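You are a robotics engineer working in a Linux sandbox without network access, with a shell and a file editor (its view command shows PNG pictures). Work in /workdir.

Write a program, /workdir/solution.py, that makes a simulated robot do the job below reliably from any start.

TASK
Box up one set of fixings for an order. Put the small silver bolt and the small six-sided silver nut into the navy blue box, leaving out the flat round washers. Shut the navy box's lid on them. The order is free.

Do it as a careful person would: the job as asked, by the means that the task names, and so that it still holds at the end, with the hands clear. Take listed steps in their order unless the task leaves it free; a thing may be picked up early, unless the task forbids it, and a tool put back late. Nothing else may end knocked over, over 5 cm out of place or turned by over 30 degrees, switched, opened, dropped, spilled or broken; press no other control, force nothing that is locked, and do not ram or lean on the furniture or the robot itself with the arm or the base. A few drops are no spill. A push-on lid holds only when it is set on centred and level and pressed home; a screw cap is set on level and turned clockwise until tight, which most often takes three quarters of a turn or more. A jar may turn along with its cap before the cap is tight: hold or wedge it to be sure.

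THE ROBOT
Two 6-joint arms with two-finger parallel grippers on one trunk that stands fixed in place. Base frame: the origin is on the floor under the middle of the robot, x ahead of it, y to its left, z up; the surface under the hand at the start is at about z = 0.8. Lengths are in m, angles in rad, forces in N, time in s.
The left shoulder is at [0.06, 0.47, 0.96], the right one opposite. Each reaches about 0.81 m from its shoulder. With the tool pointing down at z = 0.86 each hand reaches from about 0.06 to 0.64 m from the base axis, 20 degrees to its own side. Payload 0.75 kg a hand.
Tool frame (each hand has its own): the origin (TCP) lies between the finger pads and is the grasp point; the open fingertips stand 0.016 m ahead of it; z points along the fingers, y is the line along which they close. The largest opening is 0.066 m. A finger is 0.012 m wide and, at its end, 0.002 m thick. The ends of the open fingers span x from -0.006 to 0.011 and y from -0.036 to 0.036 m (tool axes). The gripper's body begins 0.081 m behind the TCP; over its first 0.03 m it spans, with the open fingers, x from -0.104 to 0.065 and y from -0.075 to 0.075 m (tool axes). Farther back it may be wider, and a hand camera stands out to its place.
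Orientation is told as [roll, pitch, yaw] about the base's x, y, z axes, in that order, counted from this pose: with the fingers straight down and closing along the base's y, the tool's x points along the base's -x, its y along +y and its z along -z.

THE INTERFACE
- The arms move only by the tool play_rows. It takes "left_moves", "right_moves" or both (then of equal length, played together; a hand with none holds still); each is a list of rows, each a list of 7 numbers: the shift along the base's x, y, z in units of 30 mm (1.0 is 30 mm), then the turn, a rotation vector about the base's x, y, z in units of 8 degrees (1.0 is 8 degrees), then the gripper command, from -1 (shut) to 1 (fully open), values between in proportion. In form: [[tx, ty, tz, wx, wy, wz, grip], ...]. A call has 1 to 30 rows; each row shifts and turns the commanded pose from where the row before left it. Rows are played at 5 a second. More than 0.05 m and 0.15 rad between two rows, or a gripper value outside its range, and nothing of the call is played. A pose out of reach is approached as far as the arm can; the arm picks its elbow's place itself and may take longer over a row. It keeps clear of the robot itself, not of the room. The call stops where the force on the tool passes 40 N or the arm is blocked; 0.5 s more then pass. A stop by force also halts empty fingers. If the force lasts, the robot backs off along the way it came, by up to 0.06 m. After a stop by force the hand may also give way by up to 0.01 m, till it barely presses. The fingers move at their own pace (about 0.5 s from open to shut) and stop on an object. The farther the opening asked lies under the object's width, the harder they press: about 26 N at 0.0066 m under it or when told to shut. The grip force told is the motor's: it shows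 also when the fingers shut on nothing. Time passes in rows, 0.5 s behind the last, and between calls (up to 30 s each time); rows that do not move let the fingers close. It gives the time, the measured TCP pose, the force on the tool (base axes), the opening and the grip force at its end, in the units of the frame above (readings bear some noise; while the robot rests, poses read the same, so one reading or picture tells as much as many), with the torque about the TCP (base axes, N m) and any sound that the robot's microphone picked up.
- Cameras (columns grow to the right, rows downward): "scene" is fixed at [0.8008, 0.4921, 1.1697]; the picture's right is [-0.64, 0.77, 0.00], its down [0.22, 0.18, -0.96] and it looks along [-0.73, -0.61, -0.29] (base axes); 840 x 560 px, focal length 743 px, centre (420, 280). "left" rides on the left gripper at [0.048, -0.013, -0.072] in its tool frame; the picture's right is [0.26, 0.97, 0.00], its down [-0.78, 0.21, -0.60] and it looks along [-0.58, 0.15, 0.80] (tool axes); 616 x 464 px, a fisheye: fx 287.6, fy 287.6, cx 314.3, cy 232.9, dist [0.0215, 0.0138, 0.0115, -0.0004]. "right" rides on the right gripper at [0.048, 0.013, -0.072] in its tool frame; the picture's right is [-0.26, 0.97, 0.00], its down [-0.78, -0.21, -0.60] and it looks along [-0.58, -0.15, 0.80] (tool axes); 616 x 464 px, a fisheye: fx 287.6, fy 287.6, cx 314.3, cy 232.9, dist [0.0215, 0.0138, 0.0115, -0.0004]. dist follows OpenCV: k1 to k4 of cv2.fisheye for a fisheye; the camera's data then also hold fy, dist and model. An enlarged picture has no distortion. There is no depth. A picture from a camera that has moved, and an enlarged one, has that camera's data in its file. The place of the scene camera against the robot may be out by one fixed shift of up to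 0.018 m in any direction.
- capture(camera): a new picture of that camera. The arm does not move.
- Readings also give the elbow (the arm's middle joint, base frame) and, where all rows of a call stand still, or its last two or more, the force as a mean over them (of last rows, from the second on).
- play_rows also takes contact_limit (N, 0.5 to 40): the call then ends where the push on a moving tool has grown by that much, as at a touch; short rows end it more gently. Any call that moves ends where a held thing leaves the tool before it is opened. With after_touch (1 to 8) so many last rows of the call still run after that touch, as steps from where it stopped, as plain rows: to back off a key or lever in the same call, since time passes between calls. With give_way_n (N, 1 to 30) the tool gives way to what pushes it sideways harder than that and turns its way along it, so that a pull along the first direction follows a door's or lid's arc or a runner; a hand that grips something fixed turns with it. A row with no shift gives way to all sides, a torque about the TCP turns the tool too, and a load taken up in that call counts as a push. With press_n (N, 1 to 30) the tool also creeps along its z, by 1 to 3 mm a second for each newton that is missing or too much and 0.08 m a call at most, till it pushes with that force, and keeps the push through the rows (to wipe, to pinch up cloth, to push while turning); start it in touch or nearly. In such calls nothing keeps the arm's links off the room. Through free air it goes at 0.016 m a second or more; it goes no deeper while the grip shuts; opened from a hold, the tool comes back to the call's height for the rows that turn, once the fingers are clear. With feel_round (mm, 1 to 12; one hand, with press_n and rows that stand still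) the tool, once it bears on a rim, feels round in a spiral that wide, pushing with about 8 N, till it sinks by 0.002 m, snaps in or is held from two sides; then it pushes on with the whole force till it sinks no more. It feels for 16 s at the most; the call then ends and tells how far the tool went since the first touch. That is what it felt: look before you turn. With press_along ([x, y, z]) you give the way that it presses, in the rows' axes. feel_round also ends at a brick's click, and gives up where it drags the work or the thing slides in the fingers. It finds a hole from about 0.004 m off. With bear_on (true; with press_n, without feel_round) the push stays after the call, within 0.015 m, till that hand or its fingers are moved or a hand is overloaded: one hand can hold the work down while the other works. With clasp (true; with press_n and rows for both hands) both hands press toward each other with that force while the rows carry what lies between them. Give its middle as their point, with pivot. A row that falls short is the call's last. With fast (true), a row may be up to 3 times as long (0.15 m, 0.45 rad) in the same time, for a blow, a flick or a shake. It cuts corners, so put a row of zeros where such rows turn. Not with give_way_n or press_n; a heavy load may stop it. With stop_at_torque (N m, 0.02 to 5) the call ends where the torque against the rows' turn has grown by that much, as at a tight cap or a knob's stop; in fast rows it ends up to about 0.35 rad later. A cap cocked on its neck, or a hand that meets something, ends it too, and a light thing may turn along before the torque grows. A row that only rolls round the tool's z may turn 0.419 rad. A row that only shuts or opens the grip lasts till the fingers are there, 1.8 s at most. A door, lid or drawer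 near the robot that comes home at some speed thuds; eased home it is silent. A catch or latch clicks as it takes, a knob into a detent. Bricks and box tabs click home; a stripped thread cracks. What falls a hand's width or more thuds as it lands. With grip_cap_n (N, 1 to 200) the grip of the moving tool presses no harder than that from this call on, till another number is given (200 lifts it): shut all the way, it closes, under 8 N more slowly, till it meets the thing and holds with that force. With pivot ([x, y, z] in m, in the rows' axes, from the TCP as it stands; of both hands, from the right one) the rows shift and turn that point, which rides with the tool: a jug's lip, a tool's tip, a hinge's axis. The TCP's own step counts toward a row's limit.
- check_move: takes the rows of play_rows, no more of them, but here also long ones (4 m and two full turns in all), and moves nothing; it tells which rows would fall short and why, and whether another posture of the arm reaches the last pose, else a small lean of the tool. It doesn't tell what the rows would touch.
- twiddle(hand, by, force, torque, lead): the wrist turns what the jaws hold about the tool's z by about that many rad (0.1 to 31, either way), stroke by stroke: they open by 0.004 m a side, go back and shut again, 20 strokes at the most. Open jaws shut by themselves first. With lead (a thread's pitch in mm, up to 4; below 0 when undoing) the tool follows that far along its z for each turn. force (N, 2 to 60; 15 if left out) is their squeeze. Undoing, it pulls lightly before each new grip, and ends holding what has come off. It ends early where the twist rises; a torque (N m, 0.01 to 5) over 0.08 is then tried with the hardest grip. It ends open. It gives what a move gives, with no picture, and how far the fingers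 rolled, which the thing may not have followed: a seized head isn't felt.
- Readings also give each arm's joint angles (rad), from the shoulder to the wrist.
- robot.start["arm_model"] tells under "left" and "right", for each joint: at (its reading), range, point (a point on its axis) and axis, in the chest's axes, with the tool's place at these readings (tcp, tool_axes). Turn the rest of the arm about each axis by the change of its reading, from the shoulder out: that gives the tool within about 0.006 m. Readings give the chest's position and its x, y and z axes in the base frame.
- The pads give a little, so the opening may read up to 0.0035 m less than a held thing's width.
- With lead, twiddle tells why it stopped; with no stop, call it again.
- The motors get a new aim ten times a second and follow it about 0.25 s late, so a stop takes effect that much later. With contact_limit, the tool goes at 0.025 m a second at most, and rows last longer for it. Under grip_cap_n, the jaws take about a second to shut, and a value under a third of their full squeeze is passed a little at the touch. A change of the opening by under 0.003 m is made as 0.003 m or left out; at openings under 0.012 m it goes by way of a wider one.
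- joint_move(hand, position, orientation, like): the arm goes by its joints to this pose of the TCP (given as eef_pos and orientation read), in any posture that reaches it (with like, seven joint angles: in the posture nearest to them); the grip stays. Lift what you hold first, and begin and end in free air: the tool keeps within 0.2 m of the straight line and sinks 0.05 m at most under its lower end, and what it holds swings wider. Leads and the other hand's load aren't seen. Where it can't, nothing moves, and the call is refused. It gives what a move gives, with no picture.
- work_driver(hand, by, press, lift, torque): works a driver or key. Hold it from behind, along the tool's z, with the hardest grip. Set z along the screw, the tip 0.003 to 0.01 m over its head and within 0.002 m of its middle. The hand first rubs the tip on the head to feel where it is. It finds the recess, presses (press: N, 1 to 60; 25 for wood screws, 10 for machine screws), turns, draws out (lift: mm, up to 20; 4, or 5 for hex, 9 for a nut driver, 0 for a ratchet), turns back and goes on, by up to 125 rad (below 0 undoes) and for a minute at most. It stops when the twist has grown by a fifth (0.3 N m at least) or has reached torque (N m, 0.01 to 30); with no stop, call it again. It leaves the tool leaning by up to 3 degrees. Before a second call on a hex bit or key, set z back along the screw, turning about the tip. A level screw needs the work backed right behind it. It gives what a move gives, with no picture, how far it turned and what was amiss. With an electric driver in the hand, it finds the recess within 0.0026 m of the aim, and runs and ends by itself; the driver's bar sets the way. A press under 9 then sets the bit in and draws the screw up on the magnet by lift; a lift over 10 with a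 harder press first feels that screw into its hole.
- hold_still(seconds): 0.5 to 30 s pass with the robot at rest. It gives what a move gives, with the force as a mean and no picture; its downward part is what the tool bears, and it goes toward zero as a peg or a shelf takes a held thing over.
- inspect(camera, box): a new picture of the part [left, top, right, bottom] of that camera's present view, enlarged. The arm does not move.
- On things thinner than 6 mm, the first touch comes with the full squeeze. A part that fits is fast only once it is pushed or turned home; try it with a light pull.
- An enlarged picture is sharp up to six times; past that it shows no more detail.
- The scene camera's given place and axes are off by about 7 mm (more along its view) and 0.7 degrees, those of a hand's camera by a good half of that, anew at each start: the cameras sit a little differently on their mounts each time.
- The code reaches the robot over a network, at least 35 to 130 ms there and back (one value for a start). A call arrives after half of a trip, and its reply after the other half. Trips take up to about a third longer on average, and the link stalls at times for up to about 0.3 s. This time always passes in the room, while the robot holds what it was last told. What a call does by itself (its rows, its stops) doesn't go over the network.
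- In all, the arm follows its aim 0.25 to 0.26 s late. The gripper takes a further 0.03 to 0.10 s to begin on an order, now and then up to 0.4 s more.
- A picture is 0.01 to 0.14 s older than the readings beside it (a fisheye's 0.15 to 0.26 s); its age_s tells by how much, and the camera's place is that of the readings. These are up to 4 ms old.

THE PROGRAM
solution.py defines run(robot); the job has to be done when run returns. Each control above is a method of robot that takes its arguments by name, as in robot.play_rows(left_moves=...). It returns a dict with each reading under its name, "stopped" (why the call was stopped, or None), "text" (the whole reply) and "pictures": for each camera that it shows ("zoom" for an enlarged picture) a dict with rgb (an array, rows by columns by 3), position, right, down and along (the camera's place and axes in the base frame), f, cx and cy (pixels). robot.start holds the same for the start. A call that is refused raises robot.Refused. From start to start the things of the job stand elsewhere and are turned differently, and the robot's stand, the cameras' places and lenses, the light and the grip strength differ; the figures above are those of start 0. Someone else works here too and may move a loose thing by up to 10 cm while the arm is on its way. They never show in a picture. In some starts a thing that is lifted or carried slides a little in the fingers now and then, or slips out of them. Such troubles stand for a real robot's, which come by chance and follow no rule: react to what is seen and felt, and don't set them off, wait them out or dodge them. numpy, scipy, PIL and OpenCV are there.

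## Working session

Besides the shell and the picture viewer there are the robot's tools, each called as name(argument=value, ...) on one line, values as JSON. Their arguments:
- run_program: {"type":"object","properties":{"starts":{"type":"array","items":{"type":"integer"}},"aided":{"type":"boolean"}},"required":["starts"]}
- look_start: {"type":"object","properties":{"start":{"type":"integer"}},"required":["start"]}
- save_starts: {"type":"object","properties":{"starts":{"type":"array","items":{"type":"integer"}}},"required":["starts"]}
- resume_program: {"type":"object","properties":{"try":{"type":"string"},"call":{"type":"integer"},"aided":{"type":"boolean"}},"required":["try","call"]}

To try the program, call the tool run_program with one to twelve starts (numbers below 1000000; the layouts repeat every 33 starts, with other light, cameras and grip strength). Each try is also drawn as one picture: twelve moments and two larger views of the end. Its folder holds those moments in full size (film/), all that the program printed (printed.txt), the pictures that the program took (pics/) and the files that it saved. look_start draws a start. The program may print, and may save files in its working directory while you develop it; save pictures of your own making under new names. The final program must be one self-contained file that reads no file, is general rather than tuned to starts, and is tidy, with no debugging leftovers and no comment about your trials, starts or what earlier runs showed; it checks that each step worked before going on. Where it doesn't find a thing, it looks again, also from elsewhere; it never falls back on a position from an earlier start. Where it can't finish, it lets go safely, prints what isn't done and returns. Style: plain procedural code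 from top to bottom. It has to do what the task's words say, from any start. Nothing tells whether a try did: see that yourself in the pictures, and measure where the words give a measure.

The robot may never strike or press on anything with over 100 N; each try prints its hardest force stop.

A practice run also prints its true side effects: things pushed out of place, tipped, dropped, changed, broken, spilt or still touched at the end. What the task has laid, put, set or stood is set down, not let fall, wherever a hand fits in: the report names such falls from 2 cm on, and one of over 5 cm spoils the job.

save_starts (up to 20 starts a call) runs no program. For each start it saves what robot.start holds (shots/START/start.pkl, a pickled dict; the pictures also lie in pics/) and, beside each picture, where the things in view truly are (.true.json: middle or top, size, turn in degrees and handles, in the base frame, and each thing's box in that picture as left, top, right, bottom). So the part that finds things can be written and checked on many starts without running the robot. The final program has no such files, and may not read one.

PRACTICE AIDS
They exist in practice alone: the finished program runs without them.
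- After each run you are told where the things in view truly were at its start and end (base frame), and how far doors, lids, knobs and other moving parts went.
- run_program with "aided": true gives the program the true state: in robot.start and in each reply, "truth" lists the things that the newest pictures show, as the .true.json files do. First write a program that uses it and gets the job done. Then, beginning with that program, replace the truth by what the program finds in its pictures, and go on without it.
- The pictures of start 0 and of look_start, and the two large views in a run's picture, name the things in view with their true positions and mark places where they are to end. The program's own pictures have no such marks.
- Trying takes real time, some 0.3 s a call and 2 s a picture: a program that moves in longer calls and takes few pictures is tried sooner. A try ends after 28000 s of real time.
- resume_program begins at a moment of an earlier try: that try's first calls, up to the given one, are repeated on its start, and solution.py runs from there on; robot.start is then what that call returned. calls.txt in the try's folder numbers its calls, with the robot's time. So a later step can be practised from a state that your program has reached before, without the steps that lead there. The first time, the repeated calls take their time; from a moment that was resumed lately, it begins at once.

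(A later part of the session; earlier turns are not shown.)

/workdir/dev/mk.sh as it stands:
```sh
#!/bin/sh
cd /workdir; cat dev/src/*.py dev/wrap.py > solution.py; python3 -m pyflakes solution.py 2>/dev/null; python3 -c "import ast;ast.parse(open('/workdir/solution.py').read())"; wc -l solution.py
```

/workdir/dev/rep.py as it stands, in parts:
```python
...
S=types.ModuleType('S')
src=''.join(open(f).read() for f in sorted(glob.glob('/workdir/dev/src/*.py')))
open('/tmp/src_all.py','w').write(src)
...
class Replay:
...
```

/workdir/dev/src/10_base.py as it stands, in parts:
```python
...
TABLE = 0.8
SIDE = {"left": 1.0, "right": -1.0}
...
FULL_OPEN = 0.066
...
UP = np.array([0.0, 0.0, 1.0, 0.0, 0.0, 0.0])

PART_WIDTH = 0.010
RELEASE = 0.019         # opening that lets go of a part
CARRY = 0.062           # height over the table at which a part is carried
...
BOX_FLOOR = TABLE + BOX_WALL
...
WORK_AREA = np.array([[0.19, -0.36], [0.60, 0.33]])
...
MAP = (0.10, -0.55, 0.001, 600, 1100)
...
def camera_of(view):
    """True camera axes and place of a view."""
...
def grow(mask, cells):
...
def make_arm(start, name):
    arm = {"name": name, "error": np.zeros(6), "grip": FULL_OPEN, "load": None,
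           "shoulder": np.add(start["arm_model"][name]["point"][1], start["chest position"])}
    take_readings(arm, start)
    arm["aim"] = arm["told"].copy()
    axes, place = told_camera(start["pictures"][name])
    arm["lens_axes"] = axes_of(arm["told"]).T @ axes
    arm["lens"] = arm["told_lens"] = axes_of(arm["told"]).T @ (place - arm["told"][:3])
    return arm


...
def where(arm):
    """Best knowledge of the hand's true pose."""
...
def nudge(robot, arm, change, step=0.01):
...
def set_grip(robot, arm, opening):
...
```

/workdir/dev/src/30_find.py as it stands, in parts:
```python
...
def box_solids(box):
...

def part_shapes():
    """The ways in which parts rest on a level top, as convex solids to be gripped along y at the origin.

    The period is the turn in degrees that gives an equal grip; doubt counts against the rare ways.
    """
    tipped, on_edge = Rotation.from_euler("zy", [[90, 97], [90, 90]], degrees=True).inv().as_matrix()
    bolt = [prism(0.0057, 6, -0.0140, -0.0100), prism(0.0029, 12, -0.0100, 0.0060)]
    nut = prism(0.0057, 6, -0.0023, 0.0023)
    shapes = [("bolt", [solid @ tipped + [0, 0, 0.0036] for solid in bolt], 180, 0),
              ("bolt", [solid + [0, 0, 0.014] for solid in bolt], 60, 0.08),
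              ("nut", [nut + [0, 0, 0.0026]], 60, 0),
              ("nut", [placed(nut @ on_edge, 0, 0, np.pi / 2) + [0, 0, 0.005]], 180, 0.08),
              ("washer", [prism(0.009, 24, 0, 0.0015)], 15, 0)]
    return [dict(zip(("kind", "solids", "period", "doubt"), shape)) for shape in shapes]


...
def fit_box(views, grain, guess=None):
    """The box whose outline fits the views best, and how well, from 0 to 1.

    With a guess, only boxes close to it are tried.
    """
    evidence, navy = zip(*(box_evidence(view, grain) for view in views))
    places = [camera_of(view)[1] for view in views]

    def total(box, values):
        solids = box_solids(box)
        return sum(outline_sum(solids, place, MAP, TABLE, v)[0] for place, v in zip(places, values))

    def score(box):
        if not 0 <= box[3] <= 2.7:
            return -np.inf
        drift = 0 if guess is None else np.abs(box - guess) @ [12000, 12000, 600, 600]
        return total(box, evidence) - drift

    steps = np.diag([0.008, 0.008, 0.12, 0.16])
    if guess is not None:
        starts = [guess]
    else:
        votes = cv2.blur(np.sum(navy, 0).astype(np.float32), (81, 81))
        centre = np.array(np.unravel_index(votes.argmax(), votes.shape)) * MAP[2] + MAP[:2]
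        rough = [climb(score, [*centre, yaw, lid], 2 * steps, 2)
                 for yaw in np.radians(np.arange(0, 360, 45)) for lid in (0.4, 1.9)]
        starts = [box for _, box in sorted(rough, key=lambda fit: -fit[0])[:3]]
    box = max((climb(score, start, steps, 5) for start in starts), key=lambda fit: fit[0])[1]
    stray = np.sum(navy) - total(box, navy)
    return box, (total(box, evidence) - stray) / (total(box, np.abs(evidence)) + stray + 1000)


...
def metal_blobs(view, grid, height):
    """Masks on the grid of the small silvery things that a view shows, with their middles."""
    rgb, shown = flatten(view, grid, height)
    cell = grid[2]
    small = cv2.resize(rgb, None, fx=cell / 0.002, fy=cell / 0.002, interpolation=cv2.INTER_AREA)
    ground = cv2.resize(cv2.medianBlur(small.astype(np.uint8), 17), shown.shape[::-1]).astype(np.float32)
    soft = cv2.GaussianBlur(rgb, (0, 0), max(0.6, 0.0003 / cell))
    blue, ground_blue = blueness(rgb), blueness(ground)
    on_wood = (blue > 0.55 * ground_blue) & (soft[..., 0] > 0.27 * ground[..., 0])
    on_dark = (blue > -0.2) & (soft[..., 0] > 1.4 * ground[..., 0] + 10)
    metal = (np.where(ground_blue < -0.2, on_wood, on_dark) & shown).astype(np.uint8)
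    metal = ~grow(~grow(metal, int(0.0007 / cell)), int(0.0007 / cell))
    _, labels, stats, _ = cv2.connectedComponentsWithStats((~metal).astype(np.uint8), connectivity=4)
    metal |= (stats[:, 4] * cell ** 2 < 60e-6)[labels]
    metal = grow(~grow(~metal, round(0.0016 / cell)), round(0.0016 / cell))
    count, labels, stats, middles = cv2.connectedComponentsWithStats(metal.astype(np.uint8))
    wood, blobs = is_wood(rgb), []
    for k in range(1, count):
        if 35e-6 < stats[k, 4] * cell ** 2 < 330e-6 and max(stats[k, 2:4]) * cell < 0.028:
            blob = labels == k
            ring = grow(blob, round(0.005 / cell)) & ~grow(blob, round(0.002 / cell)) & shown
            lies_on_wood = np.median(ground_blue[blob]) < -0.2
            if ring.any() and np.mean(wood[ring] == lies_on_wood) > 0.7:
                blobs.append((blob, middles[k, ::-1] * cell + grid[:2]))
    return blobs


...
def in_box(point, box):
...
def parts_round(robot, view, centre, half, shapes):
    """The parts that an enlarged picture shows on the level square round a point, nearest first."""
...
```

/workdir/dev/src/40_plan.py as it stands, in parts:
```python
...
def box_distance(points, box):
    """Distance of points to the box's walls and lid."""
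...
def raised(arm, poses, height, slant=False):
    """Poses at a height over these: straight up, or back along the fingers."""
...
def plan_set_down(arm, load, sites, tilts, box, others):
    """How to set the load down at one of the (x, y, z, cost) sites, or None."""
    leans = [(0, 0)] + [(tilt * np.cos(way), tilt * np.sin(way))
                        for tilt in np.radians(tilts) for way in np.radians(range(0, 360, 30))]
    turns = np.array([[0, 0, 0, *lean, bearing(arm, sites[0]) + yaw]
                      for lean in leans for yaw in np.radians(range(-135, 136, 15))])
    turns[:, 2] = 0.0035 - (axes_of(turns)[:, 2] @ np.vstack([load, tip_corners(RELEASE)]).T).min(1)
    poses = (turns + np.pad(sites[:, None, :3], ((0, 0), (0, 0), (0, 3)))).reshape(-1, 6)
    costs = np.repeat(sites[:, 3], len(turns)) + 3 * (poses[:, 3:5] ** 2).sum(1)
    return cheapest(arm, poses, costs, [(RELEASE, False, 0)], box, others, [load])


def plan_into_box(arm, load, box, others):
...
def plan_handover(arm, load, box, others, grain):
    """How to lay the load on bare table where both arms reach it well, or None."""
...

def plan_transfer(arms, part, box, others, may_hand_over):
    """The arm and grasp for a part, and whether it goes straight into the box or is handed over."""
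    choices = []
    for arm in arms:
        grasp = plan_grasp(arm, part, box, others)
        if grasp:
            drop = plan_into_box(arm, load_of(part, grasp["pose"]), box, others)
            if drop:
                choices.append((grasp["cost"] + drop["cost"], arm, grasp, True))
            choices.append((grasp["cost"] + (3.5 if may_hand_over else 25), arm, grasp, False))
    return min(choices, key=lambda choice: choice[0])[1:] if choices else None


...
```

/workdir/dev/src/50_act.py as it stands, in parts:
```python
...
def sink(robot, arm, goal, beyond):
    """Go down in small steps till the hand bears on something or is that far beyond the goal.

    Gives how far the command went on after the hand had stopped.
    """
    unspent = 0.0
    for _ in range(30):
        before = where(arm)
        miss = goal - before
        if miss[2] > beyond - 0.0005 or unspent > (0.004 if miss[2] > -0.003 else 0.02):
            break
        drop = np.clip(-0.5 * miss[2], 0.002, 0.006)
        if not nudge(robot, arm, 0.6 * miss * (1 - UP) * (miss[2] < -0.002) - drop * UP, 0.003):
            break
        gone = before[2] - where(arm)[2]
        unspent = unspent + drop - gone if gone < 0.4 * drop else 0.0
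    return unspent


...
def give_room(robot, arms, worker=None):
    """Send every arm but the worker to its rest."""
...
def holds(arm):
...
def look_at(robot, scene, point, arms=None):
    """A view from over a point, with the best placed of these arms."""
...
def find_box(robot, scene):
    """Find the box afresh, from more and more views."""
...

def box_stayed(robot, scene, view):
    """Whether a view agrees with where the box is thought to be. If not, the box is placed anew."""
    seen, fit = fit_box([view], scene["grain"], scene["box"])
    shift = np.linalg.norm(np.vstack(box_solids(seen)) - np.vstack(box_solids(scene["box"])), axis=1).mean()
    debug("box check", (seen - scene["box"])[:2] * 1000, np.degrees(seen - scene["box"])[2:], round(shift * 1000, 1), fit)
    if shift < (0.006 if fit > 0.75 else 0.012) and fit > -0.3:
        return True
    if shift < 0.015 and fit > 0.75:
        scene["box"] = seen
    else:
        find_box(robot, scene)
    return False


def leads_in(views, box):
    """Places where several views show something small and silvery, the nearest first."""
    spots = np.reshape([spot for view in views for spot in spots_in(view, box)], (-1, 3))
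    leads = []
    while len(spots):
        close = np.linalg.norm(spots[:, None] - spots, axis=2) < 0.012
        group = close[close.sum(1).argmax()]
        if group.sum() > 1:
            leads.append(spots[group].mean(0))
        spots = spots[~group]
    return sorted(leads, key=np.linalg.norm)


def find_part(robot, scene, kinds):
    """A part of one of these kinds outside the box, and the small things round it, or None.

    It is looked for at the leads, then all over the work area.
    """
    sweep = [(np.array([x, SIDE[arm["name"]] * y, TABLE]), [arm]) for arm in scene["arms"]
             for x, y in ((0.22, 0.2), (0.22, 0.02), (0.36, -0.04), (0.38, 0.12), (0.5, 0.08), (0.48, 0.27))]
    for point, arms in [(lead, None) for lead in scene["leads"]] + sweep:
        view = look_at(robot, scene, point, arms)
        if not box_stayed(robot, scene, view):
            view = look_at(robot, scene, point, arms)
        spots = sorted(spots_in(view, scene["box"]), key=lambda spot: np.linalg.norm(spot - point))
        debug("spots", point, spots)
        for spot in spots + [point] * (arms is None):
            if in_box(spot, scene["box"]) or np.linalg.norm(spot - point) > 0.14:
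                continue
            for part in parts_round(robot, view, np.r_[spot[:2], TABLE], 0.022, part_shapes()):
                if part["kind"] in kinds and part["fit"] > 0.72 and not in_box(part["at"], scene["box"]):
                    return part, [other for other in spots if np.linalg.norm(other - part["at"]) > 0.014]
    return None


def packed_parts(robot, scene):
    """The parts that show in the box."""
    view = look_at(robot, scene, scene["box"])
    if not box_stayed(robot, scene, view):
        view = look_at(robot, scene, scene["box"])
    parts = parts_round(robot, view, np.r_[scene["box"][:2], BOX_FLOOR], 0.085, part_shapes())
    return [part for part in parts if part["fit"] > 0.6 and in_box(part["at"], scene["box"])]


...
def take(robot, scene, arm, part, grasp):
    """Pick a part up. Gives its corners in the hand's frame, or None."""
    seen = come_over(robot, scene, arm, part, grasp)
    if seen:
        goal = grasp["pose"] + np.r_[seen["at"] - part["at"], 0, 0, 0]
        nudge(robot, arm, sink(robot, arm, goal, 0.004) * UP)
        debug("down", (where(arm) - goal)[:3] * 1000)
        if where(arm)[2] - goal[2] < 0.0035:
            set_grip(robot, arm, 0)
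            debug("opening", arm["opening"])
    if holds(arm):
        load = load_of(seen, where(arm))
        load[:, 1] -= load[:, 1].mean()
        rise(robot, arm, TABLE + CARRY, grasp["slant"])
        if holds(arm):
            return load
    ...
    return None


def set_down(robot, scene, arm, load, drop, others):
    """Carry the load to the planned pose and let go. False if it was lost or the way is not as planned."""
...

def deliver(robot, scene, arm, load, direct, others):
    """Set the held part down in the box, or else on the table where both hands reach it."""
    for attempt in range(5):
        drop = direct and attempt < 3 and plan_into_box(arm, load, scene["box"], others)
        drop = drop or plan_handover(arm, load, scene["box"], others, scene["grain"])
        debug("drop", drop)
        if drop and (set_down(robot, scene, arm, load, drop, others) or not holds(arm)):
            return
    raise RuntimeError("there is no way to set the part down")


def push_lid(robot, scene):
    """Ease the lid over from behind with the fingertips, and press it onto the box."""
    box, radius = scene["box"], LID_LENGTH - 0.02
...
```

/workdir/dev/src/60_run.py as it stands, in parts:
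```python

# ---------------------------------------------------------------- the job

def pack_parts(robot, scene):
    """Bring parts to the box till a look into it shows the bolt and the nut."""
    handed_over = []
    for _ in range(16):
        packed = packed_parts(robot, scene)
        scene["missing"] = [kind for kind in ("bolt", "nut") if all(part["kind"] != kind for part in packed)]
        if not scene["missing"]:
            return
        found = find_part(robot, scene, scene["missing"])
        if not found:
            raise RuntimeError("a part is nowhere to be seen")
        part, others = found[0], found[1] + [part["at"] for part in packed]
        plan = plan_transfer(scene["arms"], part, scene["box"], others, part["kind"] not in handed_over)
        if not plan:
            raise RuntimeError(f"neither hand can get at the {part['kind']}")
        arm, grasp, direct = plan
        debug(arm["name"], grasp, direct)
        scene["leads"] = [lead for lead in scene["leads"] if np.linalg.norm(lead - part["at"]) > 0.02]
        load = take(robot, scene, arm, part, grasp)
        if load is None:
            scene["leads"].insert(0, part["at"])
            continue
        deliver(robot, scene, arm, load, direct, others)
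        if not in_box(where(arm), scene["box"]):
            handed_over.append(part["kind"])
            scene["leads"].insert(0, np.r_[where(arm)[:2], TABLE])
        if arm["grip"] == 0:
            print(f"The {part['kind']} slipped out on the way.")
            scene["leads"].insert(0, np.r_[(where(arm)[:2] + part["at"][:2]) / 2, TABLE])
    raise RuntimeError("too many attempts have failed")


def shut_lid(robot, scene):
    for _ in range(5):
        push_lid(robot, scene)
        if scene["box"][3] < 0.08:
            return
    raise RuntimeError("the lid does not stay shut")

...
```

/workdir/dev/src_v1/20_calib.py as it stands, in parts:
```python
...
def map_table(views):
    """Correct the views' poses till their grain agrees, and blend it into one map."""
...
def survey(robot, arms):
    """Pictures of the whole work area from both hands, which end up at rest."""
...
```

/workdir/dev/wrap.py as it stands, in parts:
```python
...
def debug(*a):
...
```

View /tmp/o.png

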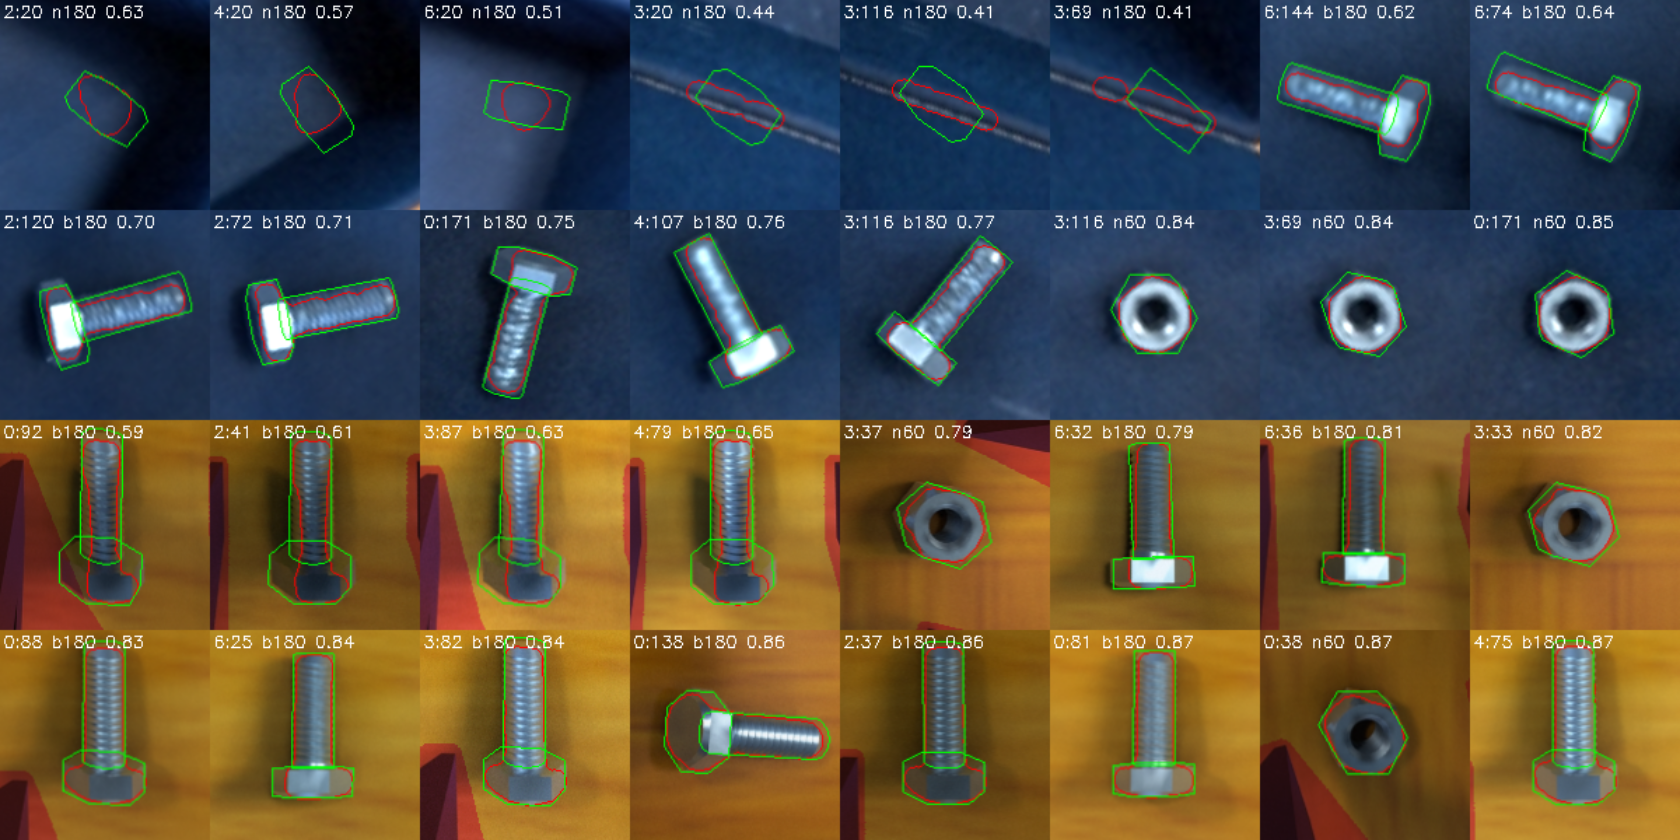

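```bash
cd /workdir; cat > dev/ed.py <<'E'
def sub(path,old,new):
    path='/workdir/dev/src/'+path
    s=open(path).read(); assert s.count(old)==1,(path,old,s.count(old)); open(path,'w').write(s.replace(old,new))
def func(path,name,new):
    import re
    path='/workdir/dev/src/'+path
    s=open(path).read(); i=s.index('\ndef '+name+'(')+1
    m=re.search(r'\n\n\n(def |# ---)',s[i:]); j=i+m.start()+1 if m else len(s)
    open(path,'w').write(s[:i]+new.strip('\n')+'\n'+s[j:])
B,C,F,P,A,R='10_base.py','20_calib.py','30_find.py','40_plan.py','50_act.py','60_run.py'
E
cd dev; python3 - <<'E'
from ed import *
sub(F,'''    stray = np.sum(navy) - total(box, navy)
''','''    navy = np.array(navy) & (grain[1] > 0)
    stray = navy.sum() - total(box, navy)
''')
sub(F,'With a guess, only boxes close to it are tried.','With a guess, only boxes close to it and with its lid angle are tried.')
sub(F,'np.abs(box - guess) @ [12000, 12000, 600, 600]','np.abs(box - guess) @ [12000, 12000, 600, 0]')
sub(F,'        starts = [guess]\n','        starts, steps = [guess], steps[:3]\n')
sub(F,'''    on_dark = (blue > -0.2) & (soft[..., 0] > 1.4 * ground[..., 0] + 10)
''','''    on_dark = grow((blue > -0.2) & (soft[..., 0] > 1.4 * ground[..., 0] + 10), int(0.0005 / cell))
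    gleam = soft[..., 0] > 1.6 * ground[..., 0] + 35
''')
sub(F,'''            if ring.any() and np.mean(wood[ring] == lies_on_wood) > 0.7:
''','''            if ring.any() and np.mean(wood[ring] == lies_on_wood) > 0.7 and (lies_on_wood or gleam[blob].any()):
''')
func(F,'spots_in','''
def in_sight(view, point, box):
    return box_distance(np.linspace(point, camera_of(view)[1], 200), box).min() > 0.001


def spots_in(view, box):
    """Places in the work area where a view shows something small and silvery."""
    spots = [np.r_[middle, TABLE + 0.004] for _, middle in metal_blobs(view, MAP, TABLE + 0.004)
             if np.all(middle > WORK_AREA[0]) and np.all(middle < WORK_AREA[1])]
    return [spot for spot in spots if in_sight(view, spot, box)]
''')
sub(F,'''def part_shapes():''','''def box_shift(one, other):
    """How far the corners of two boxes lie apart, on average."""
    return np.linalg.norm(np.vstack(box_solids(one)) - np.vstack(box_solids(other)), axis=1).mean()


def part_shapes():''')
sub(P,'turns[:, 2] = 0.0035 -','turns[:, 2] = 0.005 -')
sub(B,'"grip": FULL_OPEN, "load": None,','"grip": FULL_OPEN,')
sub(A,'unspent > (0.004 if miss[2] > -0.003 else 0.02)','unspent > np.interp(-miss[2], [0.002, 0.006], [0.004, 0.02])')
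sub(A,'if where(arm)[2] - goal[2] < 0.0035:','if where(arm)[2] - goal[2] < 0.005:')
func(A,'box_stayed','''
def box_stayed(robot, scene, view):
    """Whether a view agrees with where the box is thought to be. If not, the box is found afresh.

    One view places the box less well than several, so each false alarm widens the slack.
    """
    box = scene["box"]
    seen, fit = fit_box([view], scene["grain"], box)
    debug("box check", (seen - box)[:2] * 1000, np.degrees(seen - box)[2:], round(box_shift(seen, box) * 1000, 1), fit)
    if max(box_shift(seen, box) / (0.007 if fit > 0.75 else 0.012), fit / -0.4) < scene["slack"]:
        return True
    find_box(robot, scene)
    if box_shift(scene["box"], box) < 0.005:
        scene["slack"] *= 1.6
    return False
''')
func(A,'packed_parts','''
def packed_parts(robot, scene, kinds):
    """The parts of these kinds that show in the box, by kind."""
    packed = {}
    for arms in (None, *([arm] for arm in scene["arms"])):
        if all(kind in packed for kind in kinds):
            break
        view = checked_view(robot, scene, scene["box"], arms)
        box = scene["box"]
        for part in parts_round(robot, view, np.r_[box[:2], BOX_FLOOR], 0.085, part_shapes()):
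            sure = part["kind"] in kinds and part["fit"] - part["doubt"] > 0.58
            if sure and in_box(part["at"], box) and in_sight(view, part["at"], box):
                packed[part["kind"]] = part
    return packed
''')
sub(A,'''        view = look_at(robot, scene, point, arms)
        if not box_stayed(robot, scene, view):
            view = look_at(robot, scene, point, arms)
''','''        view = checked_view(robot, scene, point, arms)
''')
sub(A,'''def leads_in(''','''def checked_view(robot, scene, point, arms):
    """A view from over a point, with the box's place brought up to date."""
    view = look_at(robot, scene, point, arms)
    return view if box_stayed(robot, scene, view) else look_at(robot, scene, point, arms)


def leads_in(''')
open('src/60_run.py','w').write('''

# ---------------------------------------------------------------- the job

def pack_parts(robot, scene):
    """Bring parts to the box till a look into it shows the bolt and the nut."""
    lifted, packed, vain_searches = [], {}, 0
    for _ in range(20):
        found = find_part(robot, scene, scene["missing"])
        if found:
            part, others = found[0], found[1] + [inside["at"] for inside in packed.values()]
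            plan = plan_transfer(scene["arms"], part, scene["box"], others, lifted.count(part["kind"]))
            if not plan:
                raise RuntimeError(f"neither hand can get at the {part['kind']}")
            arm, grasp, direct = plan
            debug(arm["name"], grasp, direct)
            leads = [lead for lead in scene["leads"] if np.linalg.norm(lead - part["at"]) > 0.02]
            load = take(robot, scene, arm, part, grasp)
            if load is None:
                scene["leads"] = [part["at"]] + leads
                continue
            lifted.append(part["kind"])
            arrived = deliver(robot, scene, arm, load, direct, others)
            end = np.r_[where(arm)[:2], TABLE]
            if not arrived:
                print(f"The {part['kind']} slipped out on the way.")
                leads = [(end + part["at"]) / 2, part["at"]] + leads
            scene["leads"] = leads if in_box(end, scene["box"]) else [end] + leads
            if arrived and not in_box(end, scene["box"]):
                continue
        packed = packed_parts(robot, scene, lifted if found else PARTS)
        scene["missing"] = [kind for kind in PARTS if kind not in packed]
        if not scene["missing"]:
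            return
        vain_searches += not found
        if vain_searches == 2:
            raise RuntimeError("a part is nowhere to be seen")
    raise RuntimeError("too many attempts have failed")


def shut_lid(robot, scene):
    for _ in range(6):
        push_lid(robot, scene)
        if scene["box"][3] < 0.08:
            return
    raise RuntimeError("the lid does not stay shut")


def withdraw(robot, arms):
    """Set down whatever is still held, and take both hands out of the way."""
    for arm in arms:
        if holds(arm):
            ground = raised(arm, where(arm), TABLE + 0.006 - where(arm)[2])
            nudge(robot, arm, sink(robot, arm, ground, 0) * UP)
            set_grip(robot, arm, RELEASE)
    give_room(robot, arms)


def run(robot):
    arms = [make_arm(robot.start, name) for name in SIDE]
    scene = {"arms": arms, "missing": list(PARTS), "slack": 1.0}
    try:
        views = survey(robot, arms)
        scene["grain"] = map_table(views)
        scene["box"], fit = fit_box(views, scene["grain"])
        debug("box", scene["box"], fit)
        if fit < 0.6:
            find_box(robot, scene)
        scene["leads"] = leads_in(views, scene["box"])
        debug("leads", scene["leads"])
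        pack_parts(robot, scene)
        shut_lid(robot, scene)
        print("The bolt and the nut are in the navy box, and its lid is shut.")
    except (RuntimeError, robot.Refused) as trouble:
        undone = [f"the {kind} is not in the box" for kind in scene["missing"]] + ["the lid is not shut"]
        print(f"Not done ({trouble}): {', '.join(undone)}.")
    try:
        withdraw(robot, arms)
    except robot.Refused as trouble:
        print(f"The hands are not clear ({trouble}).")
''')
sub(B,'PART_WIDTH = 0.010\n','PARTS = ("bolt", "nut")\nPART_WIDTH = 0.010\n')
sub(A,'    for _ in range(30):\n        before','    for _ in range(60):\n        before')
func(A,'deliver','''
def deliver(robot, scene, arm, load, direct, others):
    """Set the held part down in the box, or else on the table where both hands reach it. False if it is lost."""
    for attempt in range(5):
        drop = direct and attempt < 3 and plan_into_box(arm, load, scene["box"], others)
        drop = drop or plan_handover(arm, load, scene["box"], others, scene["grain"])
        debug("drop", drop)
        if drop and set_down(robot, scene, arm, load, drop, others):
            return True
        if not holds(arm):
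            return False
    raise RuntimeError("there is no way to set the part down")
''')
sub(P,'others, may_hand_over):','others, times_lifted):')
sub(P,'(3.5 if may_hand_over else 25)','3 + 4 * times_lifted')
E
cd ..; dev/mk.sh; python3 dev/t_seg.py box '009*'
```

```text
1193 solution.py
('nut', 'nut', 60) 15 [0.85, 0.85, 0.85, 0.86, 0.86, 0.86, 0.87, 0.9, 0.91, 0.92, 0.93, 0.93] 0.9
('bolt', 'bolt', 180) 7 [0.77, 0.79, 0.86, 0.86, 0.87, 0.89, 0.9] 0.86
('none', 'bolt', 180) 2 [0.69, 0.71] 0.7
```

```bash
cd /workdir/dev; python3 - <<'E'
from ed import *
func(F,'in_sight','''
def in_sight(view, point, box):
    """Whether the camera's line to a point passes the box, with more room the higher it runs."""
    line = np.linspace(point, camera_of(view)[1], 200)
    return (box_distance(line, box) - 0.07 * (line[:, 2] - TABLE)).min() > -0.003
''')
sub(A,'''                if part["kind"] in kinds and part["fit"] > 0.72 and not in_box(part["at"], scene["box"]):
''','''                sure = part["kind"] in kinds and part["fit"] > 0.72
                if sure and in_sight(view, part["at"], scene["box"]) and not in_box(part["at"], scene["box"]):
''')
E
cd ..; dev/mk.sh; python3 -c "
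import cv2,numpy as np
cv2.imwrite('/tmp/o.png',cv2.imread('/tmp/seg_box.png')[:150])"
```

```text
1196 solution.py
```

View /tmp/o.png

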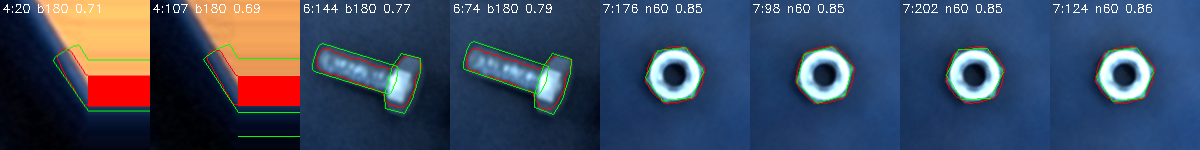

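```bash
cd /workdir/dev; python3 - <<'E'
from ed import *
sub(F,'''    for k in range(1, count):
''','''    for k in set(range(1, count)) - {*labels[[0, -1]].ravel(), *labels[:, [0, -1]].ravel()}:
''')
E
cd ..; dev/mk.sh; python3 dev/t_seg.py box '009*4'
```

```text
1196 solution.py
('nut', 'nut', 60) 2 [0.9, 0.91] 0.905
('bolt', 'bolt', 180) 1 [0.87] 0.87
```

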